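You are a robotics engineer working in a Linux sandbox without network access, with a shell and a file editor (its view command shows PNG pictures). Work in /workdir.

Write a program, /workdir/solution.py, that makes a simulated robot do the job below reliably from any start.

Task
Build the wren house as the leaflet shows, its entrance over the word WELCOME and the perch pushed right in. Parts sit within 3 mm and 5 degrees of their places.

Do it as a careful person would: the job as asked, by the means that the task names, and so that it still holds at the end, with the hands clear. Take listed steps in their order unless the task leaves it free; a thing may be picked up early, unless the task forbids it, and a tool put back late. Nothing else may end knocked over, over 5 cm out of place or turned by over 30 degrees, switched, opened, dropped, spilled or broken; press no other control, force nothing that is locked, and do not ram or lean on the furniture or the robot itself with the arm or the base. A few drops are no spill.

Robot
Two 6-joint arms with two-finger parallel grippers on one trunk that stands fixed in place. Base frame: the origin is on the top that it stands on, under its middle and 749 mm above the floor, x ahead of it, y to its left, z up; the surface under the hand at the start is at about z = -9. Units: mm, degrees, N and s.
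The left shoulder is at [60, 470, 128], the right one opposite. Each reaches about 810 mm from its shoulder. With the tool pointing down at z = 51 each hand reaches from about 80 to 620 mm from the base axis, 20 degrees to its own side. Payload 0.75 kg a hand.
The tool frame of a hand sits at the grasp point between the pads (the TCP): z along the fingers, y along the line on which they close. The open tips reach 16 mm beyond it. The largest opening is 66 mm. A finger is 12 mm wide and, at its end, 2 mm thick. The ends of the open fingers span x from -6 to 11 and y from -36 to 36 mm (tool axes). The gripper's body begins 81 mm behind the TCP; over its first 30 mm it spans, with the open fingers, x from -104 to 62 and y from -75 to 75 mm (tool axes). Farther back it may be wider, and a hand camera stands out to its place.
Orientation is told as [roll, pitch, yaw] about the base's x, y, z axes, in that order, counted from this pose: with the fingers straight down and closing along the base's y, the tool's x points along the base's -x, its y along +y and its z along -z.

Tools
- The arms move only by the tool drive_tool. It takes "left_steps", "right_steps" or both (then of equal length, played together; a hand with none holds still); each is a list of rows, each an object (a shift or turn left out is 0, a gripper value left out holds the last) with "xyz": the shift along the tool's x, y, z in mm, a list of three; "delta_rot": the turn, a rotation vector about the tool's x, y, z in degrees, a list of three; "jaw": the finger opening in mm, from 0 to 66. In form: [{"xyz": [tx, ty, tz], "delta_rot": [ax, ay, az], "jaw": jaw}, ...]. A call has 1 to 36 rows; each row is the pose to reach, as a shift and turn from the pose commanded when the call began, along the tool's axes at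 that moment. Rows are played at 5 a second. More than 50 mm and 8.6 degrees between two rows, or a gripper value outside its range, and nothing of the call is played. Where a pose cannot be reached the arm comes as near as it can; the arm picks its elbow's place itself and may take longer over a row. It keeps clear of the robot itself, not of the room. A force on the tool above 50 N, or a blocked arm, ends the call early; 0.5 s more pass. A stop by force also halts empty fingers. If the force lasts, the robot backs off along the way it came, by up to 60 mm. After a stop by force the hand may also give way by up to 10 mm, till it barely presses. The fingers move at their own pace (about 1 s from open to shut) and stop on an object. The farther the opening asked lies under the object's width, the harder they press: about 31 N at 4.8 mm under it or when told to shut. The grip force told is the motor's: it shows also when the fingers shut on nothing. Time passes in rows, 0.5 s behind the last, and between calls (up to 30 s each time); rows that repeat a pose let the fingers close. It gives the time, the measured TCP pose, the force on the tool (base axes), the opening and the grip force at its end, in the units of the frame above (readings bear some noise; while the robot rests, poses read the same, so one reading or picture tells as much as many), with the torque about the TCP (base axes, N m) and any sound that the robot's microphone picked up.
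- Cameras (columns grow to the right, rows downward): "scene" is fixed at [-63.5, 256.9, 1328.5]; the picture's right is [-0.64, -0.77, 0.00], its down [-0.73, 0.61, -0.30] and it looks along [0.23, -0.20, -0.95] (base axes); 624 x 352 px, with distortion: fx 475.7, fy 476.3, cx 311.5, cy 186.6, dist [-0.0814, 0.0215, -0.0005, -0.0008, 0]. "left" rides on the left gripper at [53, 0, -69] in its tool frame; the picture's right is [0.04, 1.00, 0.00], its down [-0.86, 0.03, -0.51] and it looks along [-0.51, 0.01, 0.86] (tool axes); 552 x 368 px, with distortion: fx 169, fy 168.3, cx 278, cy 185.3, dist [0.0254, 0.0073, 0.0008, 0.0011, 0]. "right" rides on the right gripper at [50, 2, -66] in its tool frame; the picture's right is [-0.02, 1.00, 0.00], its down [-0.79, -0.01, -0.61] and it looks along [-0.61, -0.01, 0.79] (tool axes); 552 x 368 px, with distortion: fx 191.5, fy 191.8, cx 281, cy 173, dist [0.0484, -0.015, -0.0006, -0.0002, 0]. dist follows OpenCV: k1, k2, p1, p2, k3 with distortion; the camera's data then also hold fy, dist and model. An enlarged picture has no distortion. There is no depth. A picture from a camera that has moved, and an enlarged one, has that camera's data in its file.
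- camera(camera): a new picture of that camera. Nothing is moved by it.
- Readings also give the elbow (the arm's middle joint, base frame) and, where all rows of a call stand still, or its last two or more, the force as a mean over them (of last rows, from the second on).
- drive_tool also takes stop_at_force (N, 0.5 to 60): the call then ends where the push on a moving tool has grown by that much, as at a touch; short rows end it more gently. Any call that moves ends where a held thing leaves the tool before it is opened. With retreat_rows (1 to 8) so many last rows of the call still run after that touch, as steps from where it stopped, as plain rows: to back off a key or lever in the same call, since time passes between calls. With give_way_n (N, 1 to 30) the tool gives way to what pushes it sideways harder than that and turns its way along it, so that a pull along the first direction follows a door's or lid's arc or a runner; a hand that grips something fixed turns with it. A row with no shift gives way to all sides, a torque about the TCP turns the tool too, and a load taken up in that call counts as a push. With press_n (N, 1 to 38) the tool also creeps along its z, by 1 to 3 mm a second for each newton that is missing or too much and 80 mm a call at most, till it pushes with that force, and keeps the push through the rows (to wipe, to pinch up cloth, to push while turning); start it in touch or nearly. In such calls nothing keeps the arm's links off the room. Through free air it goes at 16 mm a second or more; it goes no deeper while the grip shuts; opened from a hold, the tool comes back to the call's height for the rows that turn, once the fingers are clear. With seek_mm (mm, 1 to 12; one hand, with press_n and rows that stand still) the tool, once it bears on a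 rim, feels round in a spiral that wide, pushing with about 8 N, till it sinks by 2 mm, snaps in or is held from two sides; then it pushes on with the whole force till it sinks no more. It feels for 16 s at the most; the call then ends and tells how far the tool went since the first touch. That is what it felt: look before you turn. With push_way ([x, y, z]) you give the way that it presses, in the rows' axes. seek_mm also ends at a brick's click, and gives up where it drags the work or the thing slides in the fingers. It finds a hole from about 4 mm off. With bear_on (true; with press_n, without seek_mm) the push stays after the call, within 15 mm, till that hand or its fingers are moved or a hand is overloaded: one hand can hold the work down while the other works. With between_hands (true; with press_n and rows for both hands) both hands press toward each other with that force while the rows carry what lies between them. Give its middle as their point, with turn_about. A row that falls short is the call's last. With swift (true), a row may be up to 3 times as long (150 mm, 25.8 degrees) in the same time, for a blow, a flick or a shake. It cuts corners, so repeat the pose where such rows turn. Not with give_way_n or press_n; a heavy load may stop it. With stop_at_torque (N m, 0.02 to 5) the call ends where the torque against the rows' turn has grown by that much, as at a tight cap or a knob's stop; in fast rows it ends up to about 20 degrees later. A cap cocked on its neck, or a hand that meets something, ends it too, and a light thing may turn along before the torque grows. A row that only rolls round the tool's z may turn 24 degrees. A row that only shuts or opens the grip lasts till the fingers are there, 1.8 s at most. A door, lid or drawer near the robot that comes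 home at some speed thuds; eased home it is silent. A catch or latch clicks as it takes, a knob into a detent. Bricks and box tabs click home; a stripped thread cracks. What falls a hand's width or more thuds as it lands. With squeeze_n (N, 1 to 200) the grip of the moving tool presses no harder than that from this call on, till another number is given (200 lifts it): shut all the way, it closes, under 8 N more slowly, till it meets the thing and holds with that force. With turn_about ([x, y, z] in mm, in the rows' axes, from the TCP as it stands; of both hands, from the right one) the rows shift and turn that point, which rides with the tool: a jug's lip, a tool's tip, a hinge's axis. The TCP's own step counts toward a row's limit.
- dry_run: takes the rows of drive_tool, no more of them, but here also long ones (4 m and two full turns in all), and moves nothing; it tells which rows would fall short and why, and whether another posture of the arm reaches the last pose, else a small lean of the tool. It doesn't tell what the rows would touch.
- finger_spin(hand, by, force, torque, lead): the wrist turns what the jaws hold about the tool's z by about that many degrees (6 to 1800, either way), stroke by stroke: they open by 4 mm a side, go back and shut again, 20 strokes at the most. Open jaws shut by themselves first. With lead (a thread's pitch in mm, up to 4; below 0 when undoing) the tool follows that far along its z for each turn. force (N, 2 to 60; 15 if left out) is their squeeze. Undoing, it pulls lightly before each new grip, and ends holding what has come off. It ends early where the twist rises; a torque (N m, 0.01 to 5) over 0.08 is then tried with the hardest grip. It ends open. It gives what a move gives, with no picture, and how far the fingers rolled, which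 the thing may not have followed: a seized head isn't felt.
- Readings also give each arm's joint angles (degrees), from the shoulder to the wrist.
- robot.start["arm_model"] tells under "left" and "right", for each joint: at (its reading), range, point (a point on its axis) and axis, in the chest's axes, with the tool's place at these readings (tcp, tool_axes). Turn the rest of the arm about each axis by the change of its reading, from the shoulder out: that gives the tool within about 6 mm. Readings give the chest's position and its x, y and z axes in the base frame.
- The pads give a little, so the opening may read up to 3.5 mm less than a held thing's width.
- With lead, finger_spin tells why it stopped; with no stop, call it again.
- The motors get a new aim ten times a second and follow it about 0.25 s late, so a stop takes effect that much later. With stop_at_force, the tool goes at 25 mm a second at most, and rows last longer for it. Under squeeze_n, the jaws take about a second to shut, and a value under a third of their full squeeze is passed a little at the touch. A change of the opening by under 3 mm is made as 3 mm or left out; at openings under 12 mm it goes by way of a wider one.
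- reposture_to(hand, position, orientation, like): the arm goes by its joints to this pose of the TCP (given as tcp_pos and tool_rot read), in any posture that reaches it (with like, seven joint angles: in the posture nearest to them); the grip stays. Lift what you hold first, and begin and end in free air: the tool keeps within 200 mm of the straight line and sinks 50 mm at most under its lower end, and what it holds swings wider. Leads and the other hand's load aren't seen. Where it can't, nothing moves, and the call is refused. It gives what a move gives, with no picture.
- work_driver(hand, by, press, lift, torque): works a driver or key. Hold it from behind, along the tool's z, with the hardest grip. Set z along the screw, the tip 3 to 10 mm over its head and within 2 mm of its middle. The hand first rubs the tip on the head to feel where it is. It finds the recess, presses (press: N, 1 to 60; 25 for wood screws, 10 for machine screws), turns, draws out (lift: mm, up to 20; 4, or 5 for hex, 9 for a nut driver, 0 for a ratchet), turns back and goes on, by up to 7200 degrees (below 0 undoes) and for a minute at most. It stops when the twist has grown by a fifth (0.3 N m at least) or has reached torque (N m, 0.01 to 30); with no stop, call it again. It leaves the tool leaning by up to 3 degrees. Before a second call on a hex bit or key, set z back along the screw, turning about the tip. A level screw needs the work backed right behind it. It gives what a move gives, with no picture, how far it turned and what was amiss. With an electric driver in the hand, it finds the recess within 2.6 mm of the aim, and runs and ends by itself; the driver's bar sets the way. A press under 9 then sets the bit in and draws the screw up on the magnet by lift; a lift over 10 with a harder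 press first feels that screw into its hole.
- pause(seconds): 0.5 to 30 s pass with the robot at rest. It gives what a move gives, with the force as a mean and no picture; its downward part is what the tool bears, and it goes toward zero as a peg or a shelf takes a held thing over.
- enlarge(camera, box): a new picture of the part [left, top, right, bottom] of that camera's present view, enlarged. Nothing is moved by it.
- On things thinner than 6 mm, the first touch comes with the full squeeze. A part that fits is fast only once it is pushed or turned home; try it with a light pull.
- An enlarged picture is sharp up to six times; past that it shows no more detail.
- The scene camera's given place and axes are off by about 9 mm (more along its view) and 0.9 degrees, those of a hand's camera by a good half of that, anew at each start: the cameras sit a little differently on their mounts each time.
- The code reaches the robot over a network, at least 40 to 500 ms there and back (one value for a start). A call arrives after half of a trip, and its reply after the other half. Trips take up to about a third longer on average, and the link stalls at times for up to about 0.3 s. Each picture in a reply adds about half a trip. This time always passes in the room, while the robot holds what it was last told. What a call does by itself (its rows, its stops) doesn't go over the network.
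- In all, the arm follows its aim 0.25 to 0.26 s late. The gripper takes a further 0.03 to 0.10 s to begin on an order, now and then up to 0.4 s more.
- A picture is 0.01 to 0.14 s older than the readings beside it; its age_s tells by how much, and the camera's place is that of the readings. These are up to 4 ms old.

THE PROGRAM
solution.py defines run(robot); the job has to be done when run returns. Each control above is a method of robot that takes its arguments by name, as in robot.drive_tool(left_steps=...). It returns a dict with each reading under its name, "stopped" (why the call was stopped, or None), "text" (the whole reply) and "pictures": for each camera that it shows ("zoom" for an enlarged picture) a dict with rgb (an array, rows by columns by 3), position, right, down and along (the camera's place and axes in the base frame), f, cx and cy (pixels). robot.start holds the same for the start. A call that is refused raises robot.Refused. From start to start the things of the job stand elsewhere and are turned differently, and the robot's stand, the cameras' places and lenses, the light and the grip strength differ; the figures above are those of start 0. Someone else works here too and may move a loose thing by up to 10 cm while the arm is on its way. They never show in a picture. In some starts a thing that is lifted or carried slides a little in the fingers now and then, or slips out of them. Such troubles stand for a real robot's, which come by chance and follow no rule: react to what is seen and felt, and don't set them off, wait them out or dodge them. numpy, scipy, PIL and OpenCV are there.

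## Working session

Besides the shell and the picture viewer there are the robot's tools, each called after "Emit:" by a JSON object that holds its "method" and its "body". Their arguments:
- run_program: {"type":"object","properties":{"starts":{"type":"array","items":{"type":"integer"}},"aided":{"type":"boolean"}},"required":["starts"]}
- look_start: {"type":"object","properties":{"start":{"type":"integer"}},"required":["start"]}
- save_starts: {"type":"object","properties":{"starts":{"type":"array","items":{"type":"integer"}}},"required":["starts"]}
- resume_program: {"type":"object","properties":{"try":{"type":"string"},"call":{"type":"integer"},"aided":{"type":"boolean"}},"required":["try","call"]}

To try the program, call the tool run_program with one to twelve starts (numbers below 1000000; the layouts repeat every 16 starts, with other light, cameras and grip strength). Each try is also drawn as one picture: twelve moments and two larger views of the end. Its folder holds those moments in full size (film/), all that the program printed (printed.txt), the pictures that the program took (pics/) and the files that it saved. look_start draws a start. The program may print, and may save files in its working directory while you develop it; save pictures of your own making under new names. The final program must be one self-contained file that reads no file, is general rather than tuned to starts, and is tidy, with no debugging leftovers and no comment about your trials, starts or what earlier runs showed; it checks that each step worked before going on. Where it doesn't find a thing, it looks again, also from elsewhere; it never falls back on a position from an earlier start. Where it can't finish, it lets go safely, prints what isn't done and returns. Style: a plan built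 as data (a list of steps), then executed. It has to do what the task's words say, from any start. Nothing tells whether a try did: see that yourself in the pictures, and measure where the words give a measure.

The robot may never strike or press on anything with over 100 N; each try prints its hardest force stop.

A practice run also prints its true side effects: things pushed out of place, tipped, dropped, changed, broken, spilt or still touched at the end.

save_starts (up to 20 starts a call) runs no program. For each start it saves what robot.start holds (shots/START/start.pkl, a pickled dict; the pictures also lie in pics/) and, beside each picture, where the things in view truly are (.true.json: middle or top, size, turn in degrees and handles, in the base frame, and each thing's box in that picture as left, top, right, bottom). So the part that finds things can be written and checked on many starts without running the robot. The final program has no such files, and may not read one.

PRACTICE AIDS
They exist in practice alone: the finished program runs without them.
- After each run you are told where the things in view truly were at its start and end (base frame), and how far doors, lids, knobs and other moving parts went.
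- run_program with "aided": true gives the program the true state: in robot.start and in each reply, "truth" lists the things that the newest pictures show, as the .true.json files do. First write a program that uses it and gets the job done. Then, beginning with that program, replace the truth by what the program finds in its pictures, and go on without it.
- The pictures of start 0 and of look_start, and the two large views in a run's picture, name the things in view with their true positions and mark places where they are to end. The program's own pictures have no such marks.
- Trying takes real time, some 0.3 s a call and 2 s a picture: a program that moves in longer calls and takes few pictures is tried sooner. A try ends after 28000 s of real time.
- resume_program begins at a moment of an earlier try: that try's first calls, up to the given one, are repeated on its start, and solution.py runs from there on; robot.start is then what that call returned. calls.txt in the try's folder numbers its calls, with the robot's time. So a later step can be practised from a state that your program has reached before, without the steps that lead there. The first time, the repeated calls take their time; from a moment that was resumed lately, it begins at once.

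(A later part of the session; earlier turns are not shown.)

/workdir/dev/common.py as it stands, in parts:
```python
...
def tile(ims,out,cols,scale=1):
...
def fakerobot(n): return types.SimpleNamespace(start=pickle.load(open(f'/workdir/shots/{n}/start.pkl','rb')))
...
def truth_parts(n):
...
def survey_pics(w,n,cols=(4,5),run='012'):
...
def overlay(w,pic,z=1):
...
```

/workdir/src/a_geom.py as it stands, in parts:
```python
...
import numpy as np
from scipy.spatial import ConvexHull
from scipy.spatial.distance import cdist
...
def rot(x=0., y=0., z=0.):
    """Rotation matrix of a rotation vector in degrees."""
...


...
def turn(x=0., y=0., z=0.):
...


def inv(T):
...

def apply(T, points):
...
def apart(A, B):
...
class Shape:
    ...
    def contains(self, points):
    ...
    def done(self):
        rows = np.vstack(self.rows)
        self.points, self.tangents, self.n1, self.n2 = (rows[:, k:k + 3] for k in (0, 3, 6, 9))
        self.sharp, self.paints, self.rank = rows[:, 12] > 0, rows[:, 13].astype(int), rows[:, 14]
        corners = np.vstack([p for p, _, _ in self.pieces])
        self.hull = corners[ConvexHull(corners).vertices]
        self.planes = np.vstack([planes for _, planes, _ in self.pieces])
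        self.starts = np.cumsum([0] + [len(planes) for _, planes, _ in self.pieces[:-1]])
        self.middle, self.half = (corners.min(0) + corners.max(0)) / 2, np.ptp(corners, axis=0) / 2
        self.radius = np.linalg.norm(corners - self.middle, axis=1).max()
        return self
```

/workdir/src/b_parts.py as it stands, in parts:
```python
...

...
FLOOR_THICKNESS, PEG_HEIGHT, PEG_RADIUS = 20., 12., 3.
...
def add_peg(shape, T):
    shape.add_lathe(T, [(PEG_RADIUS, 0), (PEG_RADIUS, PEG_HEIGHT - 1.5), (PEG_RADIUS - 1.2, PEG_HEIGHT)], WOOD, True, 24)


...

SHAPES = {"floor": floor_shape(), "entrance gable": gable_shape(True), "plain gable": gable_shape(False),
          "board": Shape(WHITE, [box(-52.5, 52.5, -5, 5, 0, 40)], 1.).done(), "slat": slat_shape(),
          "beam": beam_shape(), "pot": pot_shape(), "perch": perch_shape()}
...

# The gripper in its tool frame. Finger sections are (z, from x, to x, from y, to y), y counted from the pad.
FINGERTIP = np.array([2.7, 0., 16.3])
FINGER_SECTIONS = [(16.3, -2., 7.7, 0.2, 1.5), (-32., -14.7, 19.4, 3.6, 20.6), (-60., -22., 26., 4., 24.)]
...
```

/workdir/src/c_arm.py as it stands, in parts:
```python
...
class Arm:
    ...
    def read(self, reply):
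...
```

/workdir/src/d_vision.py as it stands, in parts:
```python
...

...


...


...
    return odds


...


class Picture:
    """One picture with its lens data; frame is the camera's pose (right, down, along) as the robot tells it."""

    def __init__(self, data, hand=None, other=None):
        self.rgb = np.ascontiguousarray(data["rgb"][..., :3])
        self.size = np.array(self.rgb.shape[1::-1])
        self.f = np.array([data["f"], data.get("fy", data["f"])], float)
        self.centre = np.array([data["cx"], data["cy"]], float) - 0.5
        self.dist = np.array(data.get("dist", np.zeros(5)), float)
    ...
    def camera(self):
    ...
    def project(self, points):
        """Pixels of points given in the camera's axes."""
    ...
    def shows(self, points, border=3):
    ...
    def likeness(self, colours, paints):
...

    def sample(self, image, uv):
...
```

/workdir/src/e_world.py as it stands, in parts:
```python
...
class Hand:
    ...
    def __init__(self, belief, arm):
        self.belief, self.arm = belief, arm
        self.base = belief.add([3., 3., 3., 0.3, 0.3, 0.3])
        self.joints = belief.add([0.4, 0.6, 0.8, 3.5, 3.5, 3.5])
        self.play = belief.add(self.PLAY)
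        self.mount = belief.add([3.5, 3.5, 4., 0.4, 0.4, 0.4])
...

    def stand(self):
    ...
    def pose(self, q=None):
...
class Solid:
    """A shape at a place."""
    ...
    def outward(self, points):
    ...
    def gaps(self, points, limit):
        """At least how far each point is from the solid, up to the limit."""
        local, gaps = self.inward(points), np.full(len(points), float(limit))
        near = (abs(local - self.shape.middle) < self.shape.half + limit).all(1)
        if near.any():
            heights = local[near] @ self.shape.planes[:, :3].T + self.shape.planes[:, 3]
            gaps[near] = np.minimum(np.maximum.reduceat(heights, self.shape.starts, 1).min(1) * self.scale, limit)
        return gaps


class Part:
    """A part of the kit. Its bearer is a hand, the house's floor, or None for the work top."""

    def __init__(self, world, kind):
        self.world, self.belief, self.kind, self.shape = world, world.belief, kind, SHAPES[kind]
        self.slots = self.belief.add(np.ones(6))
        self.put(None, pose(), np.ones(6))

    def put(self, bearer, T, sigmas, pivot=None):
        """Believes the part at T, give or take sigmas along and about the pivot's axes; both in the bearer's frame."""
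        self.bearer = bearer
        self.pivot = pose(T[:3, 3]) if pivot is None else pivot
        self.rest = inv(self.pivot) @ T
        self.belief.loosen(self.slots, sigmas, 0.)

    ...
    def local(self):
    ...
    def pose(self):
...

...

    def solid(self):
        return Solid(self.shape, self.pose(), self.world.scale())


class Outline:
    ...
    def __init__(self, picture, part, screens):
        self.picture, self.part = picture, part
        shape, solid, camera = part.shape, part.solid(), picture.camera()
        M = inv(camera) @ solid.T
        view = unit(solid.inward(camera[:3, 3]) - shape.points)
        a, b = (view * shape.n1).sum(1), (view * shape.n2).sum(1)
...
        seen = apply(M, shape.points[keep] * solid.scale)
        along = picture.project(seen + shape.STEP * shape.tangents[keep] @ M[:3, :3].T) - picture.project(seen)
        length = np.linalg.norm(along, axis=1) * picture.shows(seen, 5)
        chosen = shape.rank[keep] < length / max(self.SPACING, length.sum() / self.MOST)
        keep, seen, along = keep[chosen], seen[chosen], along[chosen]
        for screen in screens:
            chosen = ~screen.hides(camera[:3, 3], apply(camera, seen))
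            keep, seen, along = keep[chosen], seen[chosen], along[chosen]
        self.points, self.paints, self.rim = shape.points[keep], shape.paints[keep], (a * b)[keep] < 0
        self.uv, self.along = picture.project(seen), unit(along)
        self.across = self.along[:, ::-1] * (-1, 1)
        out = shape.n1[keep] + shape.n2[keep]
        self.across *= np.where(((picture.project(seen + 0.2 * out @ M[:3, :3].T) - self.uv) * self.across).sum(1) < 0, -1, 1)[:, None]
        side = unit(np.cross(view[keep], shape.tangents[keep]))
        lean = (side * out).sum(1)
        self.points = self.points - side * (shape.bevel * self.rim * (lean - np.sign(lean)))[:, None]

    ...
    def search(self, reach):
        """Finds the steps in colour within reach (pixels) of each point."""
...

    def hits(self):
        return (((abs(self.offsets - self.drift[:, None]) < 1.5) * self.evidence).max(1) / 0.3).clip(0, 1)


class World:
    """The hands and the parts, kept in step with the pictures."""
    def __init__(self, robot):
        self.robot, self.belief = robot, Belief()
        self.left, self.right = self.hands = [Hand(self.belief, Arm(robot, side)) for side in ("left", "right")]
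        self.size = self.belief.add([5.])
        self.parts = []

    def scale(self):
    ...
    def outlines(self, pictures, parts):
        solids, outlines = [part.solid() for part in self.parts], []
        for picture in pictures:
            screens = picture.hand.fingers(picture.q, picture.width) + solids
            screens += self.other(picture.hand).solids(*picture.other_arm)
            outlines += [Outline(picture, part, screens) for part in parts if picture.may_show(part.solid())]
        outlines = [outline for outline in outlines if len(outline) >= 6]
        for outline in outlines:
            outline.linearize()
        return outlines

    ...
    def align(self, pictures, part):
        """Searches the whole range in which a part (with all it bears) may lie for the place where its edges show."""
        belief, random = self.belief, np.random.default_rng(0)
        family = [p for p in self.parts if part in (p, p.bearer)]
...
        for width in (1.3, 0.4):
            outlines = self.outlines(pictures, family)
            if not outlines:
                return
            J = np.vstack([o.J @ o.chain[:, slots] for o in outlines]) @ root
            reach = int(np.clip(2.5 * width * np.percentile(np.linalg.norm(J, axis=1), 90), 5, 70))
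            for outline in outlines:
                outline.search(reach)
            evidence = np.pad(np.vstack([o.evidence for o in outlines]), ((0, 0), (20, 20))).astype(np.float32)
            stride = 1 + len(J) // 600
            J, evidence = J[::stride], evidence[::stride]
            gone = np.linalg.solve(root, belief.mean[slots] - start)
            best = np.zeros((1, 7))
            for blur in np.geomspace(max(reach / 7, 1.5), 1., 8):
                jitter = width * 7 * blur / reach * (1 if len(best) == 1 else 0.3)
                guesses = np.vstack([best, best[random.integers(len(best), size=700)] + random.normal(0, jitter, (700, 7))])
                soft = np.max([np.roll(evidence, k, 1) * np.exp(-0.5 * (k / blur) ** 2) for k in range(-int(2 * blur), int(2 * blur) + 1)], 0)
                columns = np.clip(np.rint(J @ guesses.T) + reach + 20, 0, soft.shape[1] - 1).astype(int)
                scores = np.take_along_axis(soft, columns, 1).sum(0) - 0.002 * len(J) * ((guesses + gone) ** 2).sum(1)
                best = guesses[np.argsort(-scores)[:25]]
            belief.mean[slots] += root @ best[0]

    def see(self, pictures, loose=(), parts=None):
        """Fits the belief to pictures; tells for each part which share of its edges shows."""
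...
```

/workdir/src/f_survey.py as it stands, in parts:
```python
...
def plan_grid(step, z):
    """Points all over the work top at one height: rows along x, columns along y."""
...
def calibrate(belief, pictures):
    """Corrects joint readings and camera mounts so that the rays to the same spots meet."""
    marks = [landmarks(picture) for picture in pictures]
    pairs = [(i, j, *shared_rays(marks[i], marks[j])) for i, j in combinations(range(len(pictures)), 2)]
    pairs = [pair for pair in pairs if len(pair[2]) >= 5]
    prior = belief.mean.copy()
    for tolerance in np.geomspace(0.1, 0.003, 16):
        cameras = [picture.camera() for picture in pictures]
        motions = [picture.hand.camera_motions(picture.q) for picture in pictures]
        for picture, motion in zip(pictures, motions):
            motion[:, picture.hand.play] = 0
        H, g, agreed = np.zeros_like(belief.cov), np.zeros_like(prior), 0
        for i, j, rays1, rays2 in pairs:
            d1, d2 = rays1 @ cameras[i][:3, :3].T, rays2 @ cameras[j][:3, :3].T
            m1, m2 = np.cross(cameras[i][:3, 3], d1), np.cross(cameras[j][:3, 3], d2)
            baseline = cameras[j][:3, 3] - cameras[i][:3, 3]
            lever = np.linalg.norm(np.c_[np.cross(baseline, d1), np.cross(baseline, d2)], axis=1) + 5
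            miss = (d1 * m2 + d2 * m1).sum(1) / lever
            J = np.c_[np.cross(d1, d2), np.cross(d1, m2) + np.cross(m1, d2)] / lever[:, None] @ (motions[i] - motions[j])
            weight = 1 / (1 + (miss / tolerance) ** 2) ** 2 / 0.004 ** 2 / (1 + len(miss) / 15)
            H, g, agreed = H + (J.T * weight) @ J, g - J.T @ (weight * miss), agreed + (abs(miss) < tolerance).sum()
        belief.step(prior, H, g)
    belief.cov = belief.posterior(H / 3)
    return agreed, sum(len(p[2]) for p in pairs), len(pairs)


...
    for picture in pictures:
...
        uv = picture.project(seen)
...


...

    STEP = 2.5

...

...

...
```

View /workdir/pics/a.png

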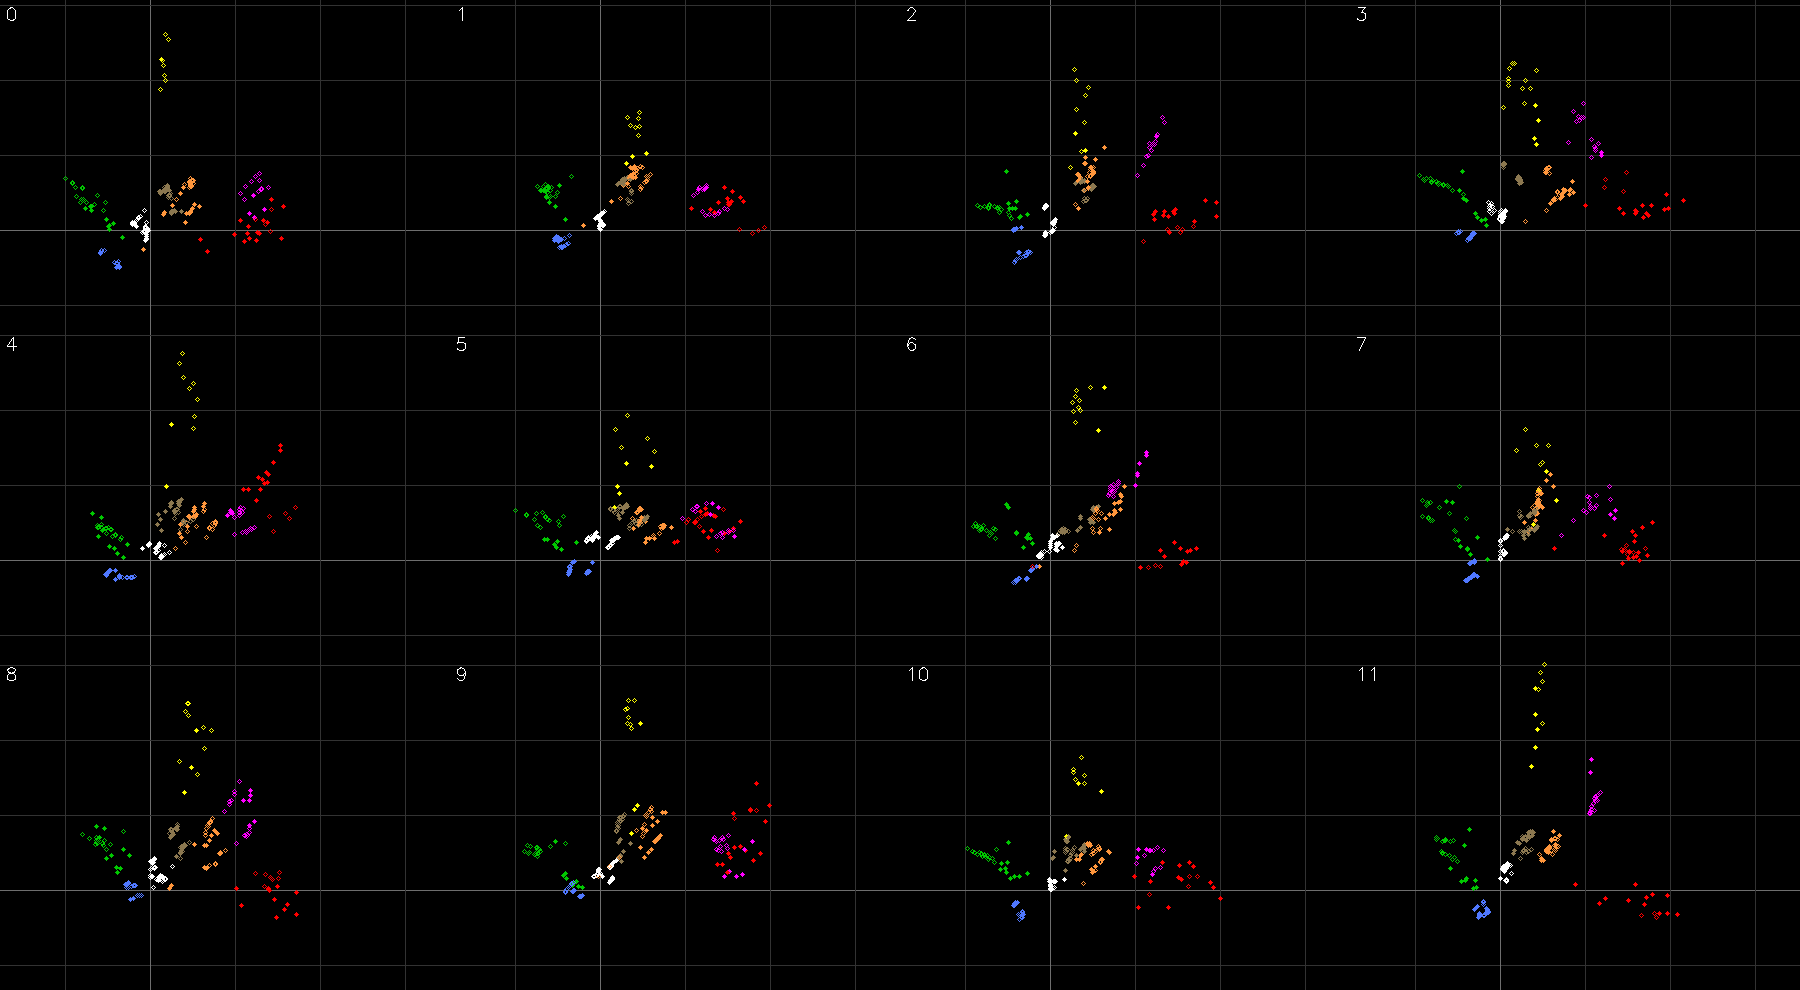

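```bash
cd /workdir
python3 - <<'E'
s=open('/workdir/src/b_parts.py').read()
s=s.replace("PINE, RED, WHITE, GREEN, CLAY, YELLOW, DOWEL, METAL = range(8)","WOOD, RED, WHITE, GREEN, YELLOW, TABLE, METAL = range(7)").replace("PINE","WOOD").replace("DOWEL","WOOD").replace("CLAY","RED")
open('/workdir/src/b_parts.py','w').write(s)
s=open('/workdir/src/d_vision.py').read()
s=s.replace('''class Picture:''','''# Paints by their hue, which is log(red / green) and log(green / blue): middle and spread.
HUES = [(WOOD, (0.19, 0.31), (0.09, 0.11)), (RED, (0.68, 0.14), (0.22, 0.19)), (RED, (0.58, 0.40), (0.11, 0.2)),
        (WHITE, (0.01, 0.09), (0.05, 0.065)), (GREEN, (-0.3, 0.23), (0.11, 0.11)),
        (YELLOW, (0.18, 0.95), (0.09, 0.28)), (TABLE, (-0.16, -0.08), (0.05, 0.07))]


def hue(colours):
    return -np.diff(np.log(colours + 10.), axis=-1)


def paint_odds(hues):
    odds = np.full(hues.shape[:-1] + (METAL + 1,), 1e-9)
    for paint, middle, spread in HUES:
        odds[..., paint] += (1 + (((hues - middle) / spread) ** 2).sum(-1) / 8) ** -5 / np.sqrt(np.prod(spread))
    return odds


HUE_STEPS = np.arange(-1., 1.6, 0.01)
PAINT_ODDS = paint_odds(np.stack(np.meshgrid(HUE_STEPS, HUE_STEPS, indexing="ij"), -1))
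PAINT_SHARES = (PAINT_ODDS / PAINT_ODDS.sum(-1, keepdims=True)).astype(np.float32)


class Picture:''')
s=s.replace('''        return np.ones(colours.shape[:-1])
''','''        cells = np.clip((hue(colours) - self.hand.cast + 1.005) * 100, 0, len(HUE_STEPS) - 1).astype(int)
        return PAINT_SHARES[cells[..., 0], cells[..., 1], paints]
''')
open('/workdir/src/d_vision.py','w').write(s)
s=open('/workdir/src/e_world.py').read()
s=s.replace("        self.seen_at = arm.q\n","        self.seen_at, self.cast = arm.q, np.zeros(2)\n")
s=s.replace('''        root = np.linalg.cholesky(belief.cov[np.ix_(part.slots, part.slots)] + 1e-6 * np.eye(6))
        start = belief.mean[part.slots].copy()
''','''        slots = np.r_[part.slots, self.size]
        root = np.linalg.cholesky(belief.cov[np.ix_(slots, slots)] + 1e-6 * np.eye(7))
        start = belief.mean[slots].copy()
''').replace("o.chain[:, part.slots]","o.chain[:, slots]").replace("belief.mean[part.slots] - start","belief.mean[slots] - start").replace("np.zeros((1, 6))","np.zeros((1, 7))").replace("(700, 6)","(700, 7)").replace("belief.mean[part.slots] += root","belief.mean[slots] += root")
s=s.replace('''        keep = np.flatnonzero((a * b < 0) | shape.sharp & (np.minimum(a, b) > 0.08))
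''','''        keep = np.flatnonzero(((a * b < 0) | shape.sharp & (np.minimum(a, b) > 0.08)) & ~part.between_rails())
''').replace('''    def solid(self):
''','''    def between_rails(self):
        racked = self.kind in WALLS and self.bearer is None and self.local()[2, 2] > 0.9
        return racked & (self.shape.points[:, 2] < RAIL_HEIGHT)

    def solid(self):
''')
open('/workdir/src/e_world.py','w').write(s)
s=open('/workdir/src/b_parts.py').read()
s=s.replace('''
# The gripper in''','''WALLS, RAIL_HEIGHT = ("entrance gable", "plain gable", "board"), 13.

# The gripper in''')
open('/workdir/src/b_parts.py','w').write(s)
E
cat >> src/f_survey.py <<'E'


def colour_cast(pictures):
    """The shift of hue under which a camera's view of the work top looks most like the known paints."""
    grid, hues = plan_grid(22., 5.)[2:20], []
    for picture in pictures:
        seen = apply(inv(picture.camera()), grid)
        uv = picture.project(seen)
        usable = picture.shows(seen) & (picture.sample(picture.fingers(), uv) == 0) & (np.linalg.norm(seen, axis=-1) < 420)
        hues.append(hue(picture.sample(picture.smooth, uv))[usable])
    casts = np.array(list(product(np.arange(-0.12, 0.121, 0.02), repeat=2)))
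    return max(casts, key=lambda cast: np.log(paint_odds(np.vstack(hues) - cast).sum(-1)).mean() - 25 * cast @ cast)


class Chart:
    """Level slices through the room that tell how much each spot looks like a paint, from all sides."""

    STEP = 2.5

    def __init__(self, pictures):
        self.pictures, self.slices = pictures, {}
        self.images = [(p.likeness(p.smooth, slice(TABLE + 1)), p.fingers()) for p in pictures]

    def slice(self, z):
        """Paint shares at one height, and the weight of the views behind them."""
        z = 6 * round(z / 6)
        if z not in self.slices:
            grid = plan_grid(self.STEP, z).astype(np.float32)
            shares, total = 0., 0.
            for picture, (image, fingers) in zip(self.pictures, self.images):
                seen = cv2.transform(grid, inv(picture.camera())[:3])
                uv, distance = picture.project(seen), np.linalg.norm(seen, axis=-1)
                weight = np.minimum(picture.f[0] / distance, 1) * ((picture.frame[2, 3] - z) / distance) ** 2
                weight = (weight * picture.shows(seen) * (picture.sample(fingers, uv) == 0)).astype(np.float32)
                shares, total = shares + picture.sample(image, uv) * weight[..., None], total + weight
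            self.slices[z] = shares / (total[..., None] + 0.05), total
        return self.slices[z]

    def patches(self, paint, half, heights, count):
        """Poses of the likeliest level rectangles of one paint with other paints all round."""
        cells = np.maximum(np.rint(half / self.STEP - 0.8), 1).astype(int)
        beside = np.rint((half * 1.06 + 5) / self.STEP).astype(int)
        origin, found = plan_grid(self.STEP, 0)[0, 0, :2], []
        for z, angle in product(heights, np.arange(0, 180, 4 if half.max() > 20 else 45)):
            image = np.ascontiguousarray(self.slice(z)[0][..., paint])
            side, R = int(np.hypot(*image.shape)), rot(z=angle)[:2, :2]
            M = np.c_[R, np.array(image.shape) / 2 - R @ (side / 2, side / 2)]
            turned = cv2.warpAffine(image, M[::-1][:, (1, 0, 2)], (side, side), flags=cv2.WARP_INVERSE_MAP | cv2.INTER_LINEAR)
            ends, flanks = cv2.blur(turned, (2 * cells[1] + 1, 3)), cv2.blur(turned, (3, 2 * cells[0] + 1))
            around = [np.roll(band, k * beside[axis], axis) for axis, band in enumerate((ends, flanks)) for k in (-1, 1)]
            score = cv2.blur(turned, 2 * cells[::-1] + 1) - 0.5 * np.max(around, 0) - 0.1 * sum(around)
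            for _ in range(count):
                i, j = np.unravel_index(score.argmax(), score.shape)
                found.append((score[i, j], pose((*(origin + self.STEP * M @ (i, j, 1)), z), rot(z=angle))))
                score[max(i - beside[0], 0):i + beside[0], max(j - beside[1], 0):j + beside[1]] = 0
        kept = []
        for score, T in sorted(found, key=lambda f: -f[0]):
            if score > 0.1 and all((abs(apply(inv(K), T[:3, 3])[:2]) > half + 5).any() for _, K in kept):
                kept.append((score, T))
        return kept[:count]
E
cat > dev/t_det.py <<'E'
from common import *
def job(n):
    t=time.time();w=World(fakerobot(n));V=survey_pics(w,n);full=[v[0] for v in V];calibrate(w.belief,full)
    for h in w.hands:h.cast=colour_cast([p for p in full if p.hand is h])
    ch=Chart(sum(V,[]));tp,s=truth_parts(n);out=[]
    for k,c,R,z in(('slat',4,rot(),22),('floor',1,rot(),17),('plain gable',2,rot(),78),('beam',1,rot(),33),('board',4,rot(),43),('pot',1,rot(),39),('perch',1,rot(x=90),15)):
        f=ch.patches(SHAPES[k].paint,(abs(R)@SHAPES[k].half)[:2]*(s if k!='slat' else 1),z-5+np.array([-6,0,6]),c+2)
        tr=[apply(T,SHAPES[kk].middle*s)[:2] for kk,T in tp if kk[-4:]==k[-4:]]
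        out.append(k[-5:]+' '+' '.join('%s%d'%('' if np.linalg.norm(tr-T[:2,3],axis=1).min()<12 else 'x',100*sc) for sc,T in f))
    im=np.clip(ch.slice(36)[0]@np.array([(160,110,50),(255,0,0),(255,255,255),(0,200,0),(255,255,0),(0,0,120)]),0,255).astype(np.uint8)[::-1,::-1]
    return im,(n,round(time.time()-t),w.left.cast,' | '.join(out))
from multiprocessing import Pool
R=Pool(2).map(job,range(12))
for r in R:print(*r[1])
tile([r[0] for r in R],'a',4)
E
cd dev && python3 t_det.py
```

```text
0 11 [-0.02 -0.12] slat 84 81 80 71 x33 x28 | floor 50 x34 x32 | gable 32 x31 x29 x24 | beam 52 x45 x42 | board 59 56 50 49 x36 x35 | pot 64 x31 x28 | perch 74 x22 x18
1 10 [-0.06  0.02] slat 86 85 85 77 x28 x27 | floor 58 x34 x29 | gable x37 x31 30 x30 | beam 62 x49 x47 | board 69 62 60 55 x42 x39 | pot 70 x36 x33 | perch 70 x18 x18
2 11 [-0.02  0.06] slat 79 79 78 76 x28 x25 | floor 52 x31 x25 | gable 35 x30 x23 x23 | beam 54 x50 x47 | board 64 58 57 57 x38 x37 | pot 70 x40 x40 | perch 81 x19 x19
3 11 [0.02 0.04] slat 74 73 70 67 x27 x27 | floor x30 x28 x21 | gable 50 32 x26 x24 | beam 56 x51 x48 | board 65 61 56 55 x38 x38 | pot 72 x36 x35 | perch 77 x21 x20
4 11 [-0.04  0.02] slat 88 87 86 84 x35 x30 | floor 55 x29 x29 | gable x41 35 x32 x32 | beam 66 x51 x47 | board 67 64 62 50 x44 x42 | pot 74 x43 x42 | perch 78 x17 x17
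5 11 [0.   0.04] slat 84 82 81 81 x29 x29 | floor 34 x31 x30 | gable 35 32 x26 x26 | beam 56 x44 x37 | board 61 54 44 39 x35 x33 | pot 64 x35 x31 | perch 59 x29 x28
6 11 [0.06 0.02] slat 84 84 82 82 x34 x30 | floor 42 x30 x30 | gable x42 33 32 x30 | beam 55 x50 x48 | board 61 57 56 54 x37 x36 | pot 57 x37 x31 | perch 78 x19 x19
7 11 [ 0.   -0.04] slat 69 66 65 62 x27 x26 | floor 46 x25 x25 | gable 34 30 x25 x25 | beam 51 x45 x42 | board 63 57 56 50 x36 x36 | pot 68 x30 x26 | perch 66 x20 x17
8 11 [0.02 0.08] slat 87 83 80 78 x33 x24 | floor x34 x26 x25 | gable x33 x30 x29 x24 | beam x48 x46 46 | board 70 x69 64 55 x35 x32 | pot 59 x39 x37 | perch 74 x15 x14
9 10 [0.06 0.02] slat 73 69 65 63 x28 x27 | floor x36 x32 x18 | gable 37 x34 30 x27 | beam 57 x50 x49 | board 68 68 62 54 x40 x38 | pot 64 x33 x31 | perch 70 x25 x25
10 11 [-0.02  0.  ] slat 87 86 84 79 x32 x32 | floor 44 x34 x31 | gable 32 31 x29 x29 | beam 60 x52 x52 | board 72 66 64 58 x41 x38 | pot 66 x40 x32 | perch 64 x35 x19
11 11 [ 0.04 -0.04] slat 85 84 82 81 x33 x28 | floor 62 x35 x27 | gable x43 x33 31 30 | beam 62 x42 x38 | board 58 58 51 49 x42 x42 | pot 72 x35 x30 | perch 76 x25 x20
```

View /workdir/pics/a.png

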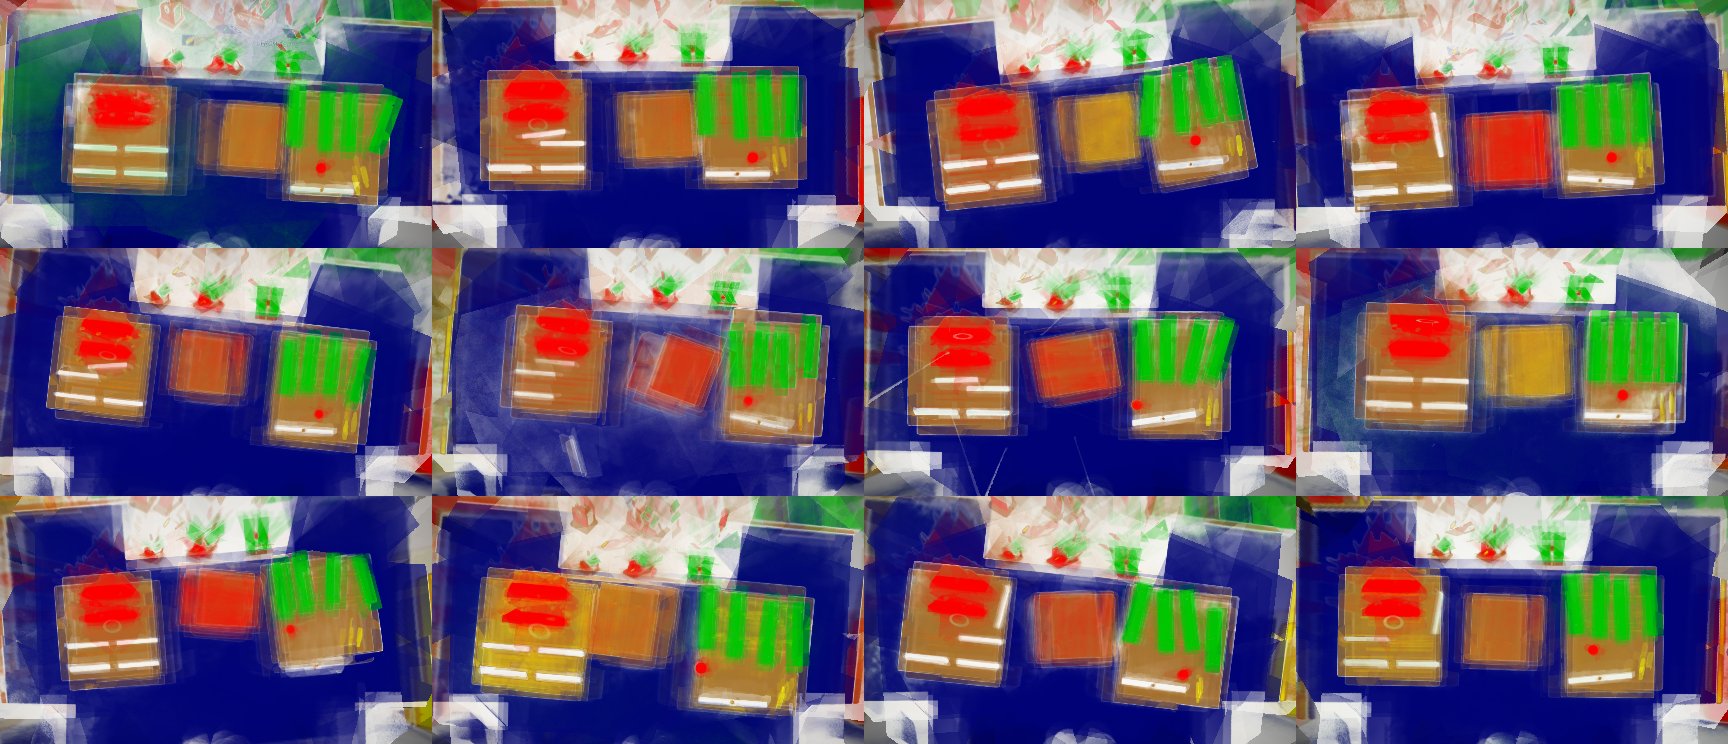

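```bash
cd /workdir && python3 - <<'E'
s=open('/workdir/src/d_vision.py').read()
s=s.replace('''.astype(np.float32)


class Picture''','''.astype(np.float32)
PAINT_SHARES[..., WOOD] += PAINT_SHARES[..., YELLOW] + PAINT_SHARES[..., RED] * np.clip(6.5 - 10 * HUE_STEPS, 0, 1)[:, None]


class Picture''')
open('/workdir/src/d_vision.py','w').write(s)
s=open('/workdir/src/f_survey.py').read()
s=s.replace("np.log(paint_odds(np.vstack(hues) - cast).sum(-1)).mean()","np.log(paint_odds(np.vstack(hues) - cast)[:, (WOOD, TABLE)].sum(1) + 0.05).mean()")
s=s.replace("    return agreed, sum(len(p[2]) for p in pairs), len(pairs)\n","    return agreed\n")
s=s[:s.index("    def patches(")]+'''    def contrast(self, paint, z, half, M, side):
        """How much more of a paint there is in a rectangle than round it, for each cell of a turned grid."""
        cells = np.maximum(np.rint(half / self.STEP - 0.8), 1).astype(int)
        beside = np.rint((half * 1.06 + 5) / self.STEP).astype(int)
        turned = cv2.warpAffine(self.slice(z)[0][..., paint] ** 2, M[::-1][:, (1, 0, 2)], (side, side),
                                flags=cv2.WARP_INVERSE_MAP | cv2.INTER_LINEAR)
        ends, flanks = cv2.blur(turned, (2 * cells[1] + 1, 3)), cv2.blur(turned, (3, 2 * cells[0] + 1))
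        around = [np.roll(band, k * beside[axis], axis) for axis, band in enumerate((ends, flanks)) for k in (-1, 1)]
        return cv2.blur(turned, 2 * cells[::-1] + 1) - 0.5 * np.max(around, 0) - 0.1 * sum(around)

    def guesses(self, shape, rest, scale, supports, count):
        """The likeliest poses of a shape that lies turned by rest on one of the heights."""
        points = shape.points[shape.paints == shape.paint] @ rest.T * scale
        foot = np.r_[(points.min(0) + points.max(0))[:2] / 2, points[:, 2].min()]
        points = points - foot
        top, half = points[:, 2].max(), points.max(0)[:2]
        levels = [(z, abs(points[points[:, 2] > z]).max(0)[:2]) for z in ([top - 4] if top < 80 else top * np.r_[0.62, 0.76, 0.88])]
        grid, found = plan_grid(self.STEP, 0), []
        side, (di, dj) = int(np.hypot(*grid.shape[:2])), (half / self.STEP + 2).astype(int)
        for support, angle in product(supports, np.arange(0, 180, 4 if half.max() > 15 else 45)):
            R = rot(z=angle)
            M = np.c_[R[:2, :2], np.array(grid.shape[:2]) / 2 - R[:2, :2] @ (side / 2, side / 2)]
            score = sum(self.contrast(shape.paint, support + z, section, M, side) for z, section in levels) / len(levels)
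            for _ in range(count):
                i, j = np.unravel_index(score.argmax(), score.shape)
                found.append((score[i, j], pose((*(grid[0, 0, :2] + self.STEP * M @ (i, j, 1)), support), R)))
                score[max(i - di, 0):i + di, max(j - dj, 0):j + dj] = 0
        kept = []
        for score, T in sorted(found, key=lambda f: -f[0]):
            if score > 0.1 and len(kept) < count and all((abs(apply(inv(K), T[:3, 3])[:2]) > 0.6 * half + 5).any() for K in kept):
                kept.append(T)
        return [T @ pose(-foot, rest) for T in kept]


def best_views(pictures, solid, count=6):
    def worth(picture):
        seen = apply(inv(picture.camera()), solid.outward(solid.shape.points[::97]))
        free = picture.shows(seen) & (picture.sample(picture.fingers(), picture.project(seen)) == 0)
        return free.mean() * picture.f[0] / np.linalg.norm(seen, axis=1).mean()

    return sorted(pictures, key=worth)[-count:]


def backing(world, pictures, part):
    """For each edge point of a part that the pictures should show, whether they do."""
    outlines = world.outlines(pictures, [part])
    for outline in outlines:
        outline.search(3)
    return np.concatenate([np.zeros(20)] + [outline.hits(2.) for outline in outlines])


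def settle_likeness(world, pictures, part, kinds):
    """Picks among a part's look-alikes, and the ways round that they can lie, the one that the pictures bear out."""
    T, middle, trials = part.pose(), part.solid().middle, []
    for kind, angle in product(kinds, (0, 180)):
        part.kind, part.shape = kind, SHAPES[kind]
        part.put(None, pose(middle, rot(z=angle)) @ pose(-middle) @ T, RESTING / 3)
        trials.append(((backing(world, pictures, part) - 0.35).sum(), kind, part.pose()))
    _, part.kind, T = max(trials, key=lambda trial: trial[0])
    part.shape = SHAPES[part.kind]
    part.put(None, T, RESTING / 3)
    return sorted(int(t[0]) for t in trials)


def find(world, chart, kind, count, rests, heights):
    """Up to count poses at which a part of this kind shows and no known part lies."""
    probe, found = world.probe, []
    probe.kind, probe.shape = kind, SHAPES[kind]
    others = [part.solid() for part in world.parts]
    for rest in rests:
        for T in chart.guesses(probe.shape, rest, world.scale(), world.table + np.array(heights), 2 * count + 4):
            size = world.belief.mean[world.size]
            probe.put(None, T, RESTING, pose(apply(T, probe.shape.middle)))
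            if not any(probe.solid().overlaps(other) for other in others):
                views = best_views(chart.pictures, probe.solid())
                world.align(views, probe)
                found.append((backing(world, views, probe).mean(), probe.solid()))
            world.belief.mean[world.size] = size
    kept = []
    world.log.append((kind, sorted(int(100 * f[0]) for f in found)[::-1][:count + 2]))
    for share, solid in sorted(found, key=lambda f: -f[0]):
        if share > 0.45 and len(kept) < count and not any(solid.overlaps(other) for other in others + kept):
            kept.append(solid)
    return kept
'''
open('/workdir/src/f_survey.py','w').write(s)
s=open('/workdir/src/e_world.py').read()
s=s.replace('''    def hits(self):
        return (((abs(self.offsets - self.drift[:, None]) < 1.5) * self.evidence).max(1) / 0.3).clip(0, 1)''','''    def hits(self, tolerance=1.5):
        return (((abs(self.offsets - self.drift[:, None]) < tolerance) * self.evidence).max(1) / 0.5).clip(0, 1)''')
s=s.replace('''        self.parts = []
''','''        self.parts, self.probe, self.table = [], Part(self, "pot"), -5.
        self.log = []
''').replace("family = [p for p in self.parts if part in (p, p.bearer)]","family = [part] + [p for p in self.parts if p.bearer is part]")
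s=s.replace("solids, outlines = [part.solid() for part in self.parts], []","solids, outlines = [part.solid() for part in dict.fromkeys(self.parts + parts)], []")
s=s.replace('''        return gaps

''','''        return gaps

    def overlaps(self, other):
        return any((a.gaps(b.outward(b.shape.core), 1) < 0).mean() > 0.15 for a, b in ((self, other), (other, self)))


RESTING = np.array([4., 4., 4., 0.3, 0.3, 3.])     # how well a part is known that has just been spotted

''')
open('/workdir/src/e_world.py','w').write(s)
s=open('/workdir/src/a_geom.py').read()
s=s.replace('''        self.radius = np''','''        filling = self.middle + self.half * np.random.default_rng(0).uniform(-1, 1, (200, 3))
        self.core = filling[self.contains(filling)]
        self.radius = np''')
open('/workdir/src/a_geom.py','w').write(s)
E
cat >> src/f_survey.py <<'E'


# Kind, its look-alikes, how many there are, how it lies in the rack and how high over the work top that may be.
STOCK = [("slat", ["slat"], 4, rot(), (10, 16, 22)),
         ("floor", ["floor"], 1, rot(), (-6, 0, 6)),
         ("plain gable", ["plain gable", "entrance gable"], 2, rot(), (1, 8)),
         ("beam", ["beam"], 1, rot(), (1, 8)),
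         ("board", ["board"], 4, rot(), (1, 8)),
         ("pot", ["pot"], 1, rot(), (1, 8)),
         ("perch", ["perch"], 1, rot(x=90), (1, 8))]


def take_stock(world, pictures):
    chart = Chart(pictures)
    for kind, alikes, count, rest, heights in STOCK:
        missing = count - sum(part.kind in alikes for part in world.parts)
        solids = find(world, chart, kind, missing, [rest], heights) if missing else []
        if solids and not world.parts:
            world.belief.mean[world.size] = 100 * (np.median([solid.scale for solid in solids]) - 1)
            world.table = np.median([solid.outward(solid.shape.hull)[:, 2].min() for solid in solids]) - np.median(heights)
        for solid in solids:
            part = Part(world, kind)
            part.put(None, solid.T, RESTING)
            world.parts.append(part)
            m = settle_likeness(world, best_views(pictures, solid, 10), part, alikes)
            if kind in ("floor", "perch", "plain gable"): world.log.append(m[-1] - m[-2])
    world.see(pictures)
E
cat > dev/t_det.py <<'E'
from common import *
def job(n):
    t=time.time();w=World(fakerobot(n));V=survey_pics(w,n);full=[v[0] for v in V];calibrate(w.belief,full)
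    for h in w.hands:h.cast=colour_cast([p for p in full if p.hand is h])
    take_stock(w,sum(V,[]));tp,s=truth_parts(n);bad=[]
    for k,T in tp:
        sym=[0,180] if k in('slat','board','beam') else [0]
        e=min([(np.linalg.norm(p.pose()[:3,3]-T[:3,3])+(0 if k=='pot' else 57*np.linalg.norm(p.pose()[:3,2]-T[:3,2]) if k=='perch' else apart(p.pose(),T@turn(z=a))[1])) for p in w.parts if p.kind==k for a in sym]+[999])
        if e>9:bad.append((k,round(e)))
    return n,round(time.time()-t),round(w.scale()/s,3),bad,' '.join(str(x[1]) if type(x)==tuple else str(x) for x in w.log).replace(',','')
from multiprocessing import Pool
for r in Pool(2).map(job,range(12)):print(*r)
E
cd dev && python3 t_det.py
```

```text
0 22 1.004 [('floor', 363), ('pot', 999), ('perch', 999)] [91 90 90 89 41 14] [48 27 27] 3 [85 60 20 19] 66 6 [82 56 50] [88 88 87 79 41 37] [26 18] []
1 23 0.998 [('floor', 138)] [94 92 92 91 40 12] [47 29 18] 10 [86 70 26 24] 133 65 [93 60 55] [94 91 91 90 67 65] [86 28 27] [63 31 21] 13
2 23 1.001 [('floor', 999)] [93 90 88 83 35 18] [33 29 27] [87 69 18 18] 80 99 [85 55 48] [93 91 91 89 72 53] [83 26 25] [60 54 31] 12
3 22 1.003 [('floor', 999)] [90 89 88 81 42 36] [38 33 18] [86 71 22 19] 94 68 [85 47 45] [86 83 74 69 67 48] [82 27] [58 39 22] 35
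4 22 0.998 [('floor', 338), ('board', 88), ('board', 121)] [92 92 91 90 39 30] [52 41 29] 14 [85 68 65 27] 125 43 [91 62 60] [89 89 43 33 8] [84 31 19] [77 34 16] 32
5 22 0.997 [('floor', 999), ('board', 58)] [91 89 87 87 34 29] [40 33 25] [78 60 27 23] 94 43 [84 63 50] [89 82 81 60 45 35] [79 27] [57 39 32] 23
6 22 1.0 [('floor', 999), ('entrance gable', 10)] [95 95 95 91 36 14] [39 27 22] [78 75 23 17] 64 69 [90 68 64] [90 84 78 75 62 42] [80 28 12] [79 30 28] 59
7 23 1.001 [('floor', 324), ('pot', 999)] [91 91 90 89 49 48] [61 43 38] 1 [78 65 36 27] 61 51 [81 51 41] [87 84 81 76 42 40] [37] [65 26 26] 33
8 22 1.0 [('floor', 999), ('plain gable', 10), ('board', 10), ('board', 9), ('board', 10), ('board', 9)] [92 92 91 90 34 23] [36 27 23] [84 65 23 20] 131 86 [85 53 52] [92 90 89 76 59 53] [84 28] [69 59 26] 18
9 21 0.999 [('floor', 999)] [92 92 90 87 50 11] [38 29 20] [84 65 24 21] 101 56 [82 68 50] [93 88 87 83 67 67] [82] [73 68 65] 63
10 23 1.002 [('floor', 416), ('board', 177), ('perch', 144)] [93 92 91 89 31 25] [49 39 31] 10 [84 65 32 27] 106 37 [74 58 51] [93 84 78 36 4] [76 34 34] [57 49 37] 6
11 20 1.001 [('floor', 999)] [94 93 92 92 28 21] [38 24 21] [82 63 26 19] 130 59 [93 50 35] [90 89 87 84 40 37] [87 33] [60 29 27] 24
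```

```bash
cd /workdir && python3 - <<'E'
s=open('/workdir/src/b_parts.py').read()
s=s.replace("TABLE, METAL = range(7)","TABLE, DOWEL, METAL = range(8)").replace("PEG_HEIGHT)], WOOD,","PEG_HEIGHT)], DOWEL,")
open('/workdir/src/b_parts.py','w').write(s)
s=open('/workdir/src/d_vision.py').read()
s=s.replace('''0, 1)[:, None]

''','''0, 1)[:, None]
PAINT_SHARES[..., DOWEL] = PAINT_SHARES[..., WOOD]

''')
open('/workdir/src/d_vision.py','w').write(s)
s=open('/workdir/src/f_survey.py').read()
s=s.replace("for K in kept):\n                kept.append(T)\n        return [T @ pose(-foot, rest) for T in kept]","for _, K in kept):\n                kept.append((score, T))\n        return [(score, T @ pose(-foot, rest)) for score, T in kept]")
s=s.replace("for T in chart.guesses","for score, T in chart.guesses").replace("found.append((backing(world, views, probe).mean(), probe","found.append((0.7 * backing(world, views, probe).mean() + 0.4 * score, probe")
open('/workdir/src/f_survey.py','w').write(s)
E
cd dev && sed -i 's/if e>9:/if e>12:/' t_det.py && python3 t_det.py
```

```text
0 20 1.004 [] [100 98 96 95 40 20] [88 53 45] 141 [72 53 24 23] 66 6 [78 53 48] [84 83 78 74 39 39] [84 29 24] [72 29 26] 5
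1 18 0.997 [] [100 100 100 99 39 17] [87 46 20] 142 [72 59 26 26] 133 65 [91 56 53] [94 89 88 87 58 57] [93 35 32] [73 31 22] 13
2 21 0.998 [] [97 96 92 88 33 23] [84 48 44] 86 [77 59 21 21] 80 99 [80 58 52] [93 90 90 88 62 48] [90 35 33] [70 47 31] 12
3 19 1.003 [] [94 94 93 87 41 35] [89 53 25] 133 [80 62 24 22] 94 68 [84 51 48] [87 84 78 74 59 44] [90 33] [69 38 24] 35
4 18 0.997 [] [99 98 97 97 37 32] [91 54 39] 126 [72 62 52 27] 125 43 [92 60 53] [93 89 85 79 60 41] [88 38 26] [87 35 21] 32
5 19 0.997 [('board', 59)] [97 96 95 94 35 29] [93 53 50] 124 [67 56 25 24] 94 43 [79 59 48] [81 81 81 52 43 34] [86 35] [65 34 28] 23
6 19 0.999 [] [102 101 101 98 37 23] [80 52 50] 86 [69 64 27 20] 64 69 [88 62 61] [89 81 79 76 55 42] [78 35 21] [87 30 29] 59
7 19 0.999 [('floor', 187)] [95 94 93 93 46 44] [90 47 46] 72 [70 56 32 27] 61 51 [84 51 44] [85 80 78 74 40 39] [88 41] [69 25 24] 36
8 18 1.001 [] [99 98 96 94 33 30] [90 45 44] 73 [74 56 24 24] 131 86 [84 55 51] [91 88 86 81 53 48] [83 35] [79 51 29] 18
9 18 0.998 [] [97 96 94 89 45 17] [74 47 44] 78 [74 55 26 21] 101 56 [82 62 53] [93 87 86 85 58 57] [89] [77 54 52] 63
10 19 1.002 [('perch', 145)] [102 100 99 98 32 29] [83 43 29] 69 [73 57 32 26] 106 37 [78 59 51] [95 89 87 81 50 47] [82 39 37] [67 43 37] 6
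11 18 1.0 [] [101 100 100 99 32 28] [87 57 47] 97 [70 54 28 22] 130 59 [90 48 35] [85 84 78 73 39 38] [91 38] [72 31 29] 24
```

```bash
cd /workdir && python3 - <<'E'
s=open('/workdir/src/f_survey.py').read()
a,b=s.index("def backing("),s.index("def find(")
s=s[:a]+'''def backing(world, pictures, part, counts=None):
    """The share of a part's edge points (of those that count) that the pictures bear out."""
    hits = [np.zeros(20)]
    for outline in world.outlines(pictures, [part]):
        outline.search(3)
        hits.append(outline.hits(2.)[counts(outline.points) if counts else slice(None)])
    return np.concatenate(hits).mean()


def tell_apart(world, pictures, part, kinds):
    """Picks among a part's look-alikes, and the ways round that they can lie; tells by what margin."""
    solid, trials = part.solid(), []
    options = [(kind, pose(solid.middle, rot(z=angle)) @ pose(-solid.middle) @ solid.T) for kind in kinds for angle in (0, 180)]
    edges = [cKDTree(apply(T, SHAPES[kind].points * solid.scale)) for kind, T in options]

    def telling(points):
        return np.max([tree.query(part.solid().outward(points))[0] for tree in edges], 0) > 1.2

    for part.kind, T in options:
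        part.put(None, T, RESTING / 3)
        trials.append(backing(world, pictures, part, telling))
    part.kind, T = options[np.argmax(trials)]
    part.put(None, T, RESTING / 3, pose(solid.middle))
    return np.diff(sorted(trials))[-1]


'''+s[b:]
a=s.index("            m = settle_likeness")
s=s[:a]+'''    world.see(pictures)
    for _, alikes, *_ in STOCK:
        for part in world.parts:
            if part.kind in alikes and part.kind in ("floor", "perch", "plain gable", "entrance gable"):
                world.log.append(int(100 * tell_apart(world, best_views(pictures, part.solid(), 8), part, alikes)))
    world.see(pictures)
'''
s=s.replace("    probe.kind, probe.shape = kind, SHAPES[kind]\n","    probe.kind = kind\n")
open('/workdir/src/f_survey.py','w').write(s)
s=open('/workdir/src/e_world.py').read()
s=s.replace("self.kind, self.shape = world, world.belief, kind, SHAPES[kind]","self.kind = world, world.belief, kind").replace('''    def put(self''','''    @property
    def shape(self):
        return SHAPES[self.kind]

    def put(self''')
open('/workdir/src/e_world.py','w').write(s)
s=open('/workdir/src/a_geom.py').read()
s=s.replace("import ConvexHull","import ConvexHull, cKDTree")
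open('/workdir/src/a_geom.py','w').write(s)
E
cd dev && python3 - <<'E'
s=open('t_det.py').read()
s=s.replace("    return n,round","""    ims=[]
    if n in(5,7,10):
        k={5:'board',7:'floor',10:'perch'}[n];T=[T for kk,T in tp if kk==k][1 if n==5 else 0]
        ims=[overlay(w,p) for p in best_views(sum(V,[]),Solid(SHAPES[k],T,s),3)]
    return ims,n,round""").replace("for r in Pool(2).map(job,range(12)):print(*r)","R=Pool(2).map(job,range(12))\nfor r in R:print(*r[1:])\ntile(sum([r[0] for r in R],[]),'a',3)").replace("str(x[1]) if type(x)==tuple else str(x) for x in w.log","str(x) for x in w.log if type(x)!=tuple")
open('t_det.py','w').write(s)
E
python3 t_det.py
```

```text
0 21 1.002 [] 56 2 23 9
1 20 0.998 [] 65 4 38 6
2 21 1.001 [] 64 2 49 12
3 21 1.001 [] 61 3 38 19
4 19 0.999 [] 56 7 36 27
5 20 0.999 [('board', 59)] 49 10 36 17
6 20 1.001 [] 50 29 3 34
7 20 1.0 [] 14 2 40 28
8 20 1.002 [] 40 4 46 9
9 19 0.998 [] 54 3 39 39
10 20 1.0 [('perch', 144)] 59 7 33 2
11 19 1.001 [] 49 6 39 13
```

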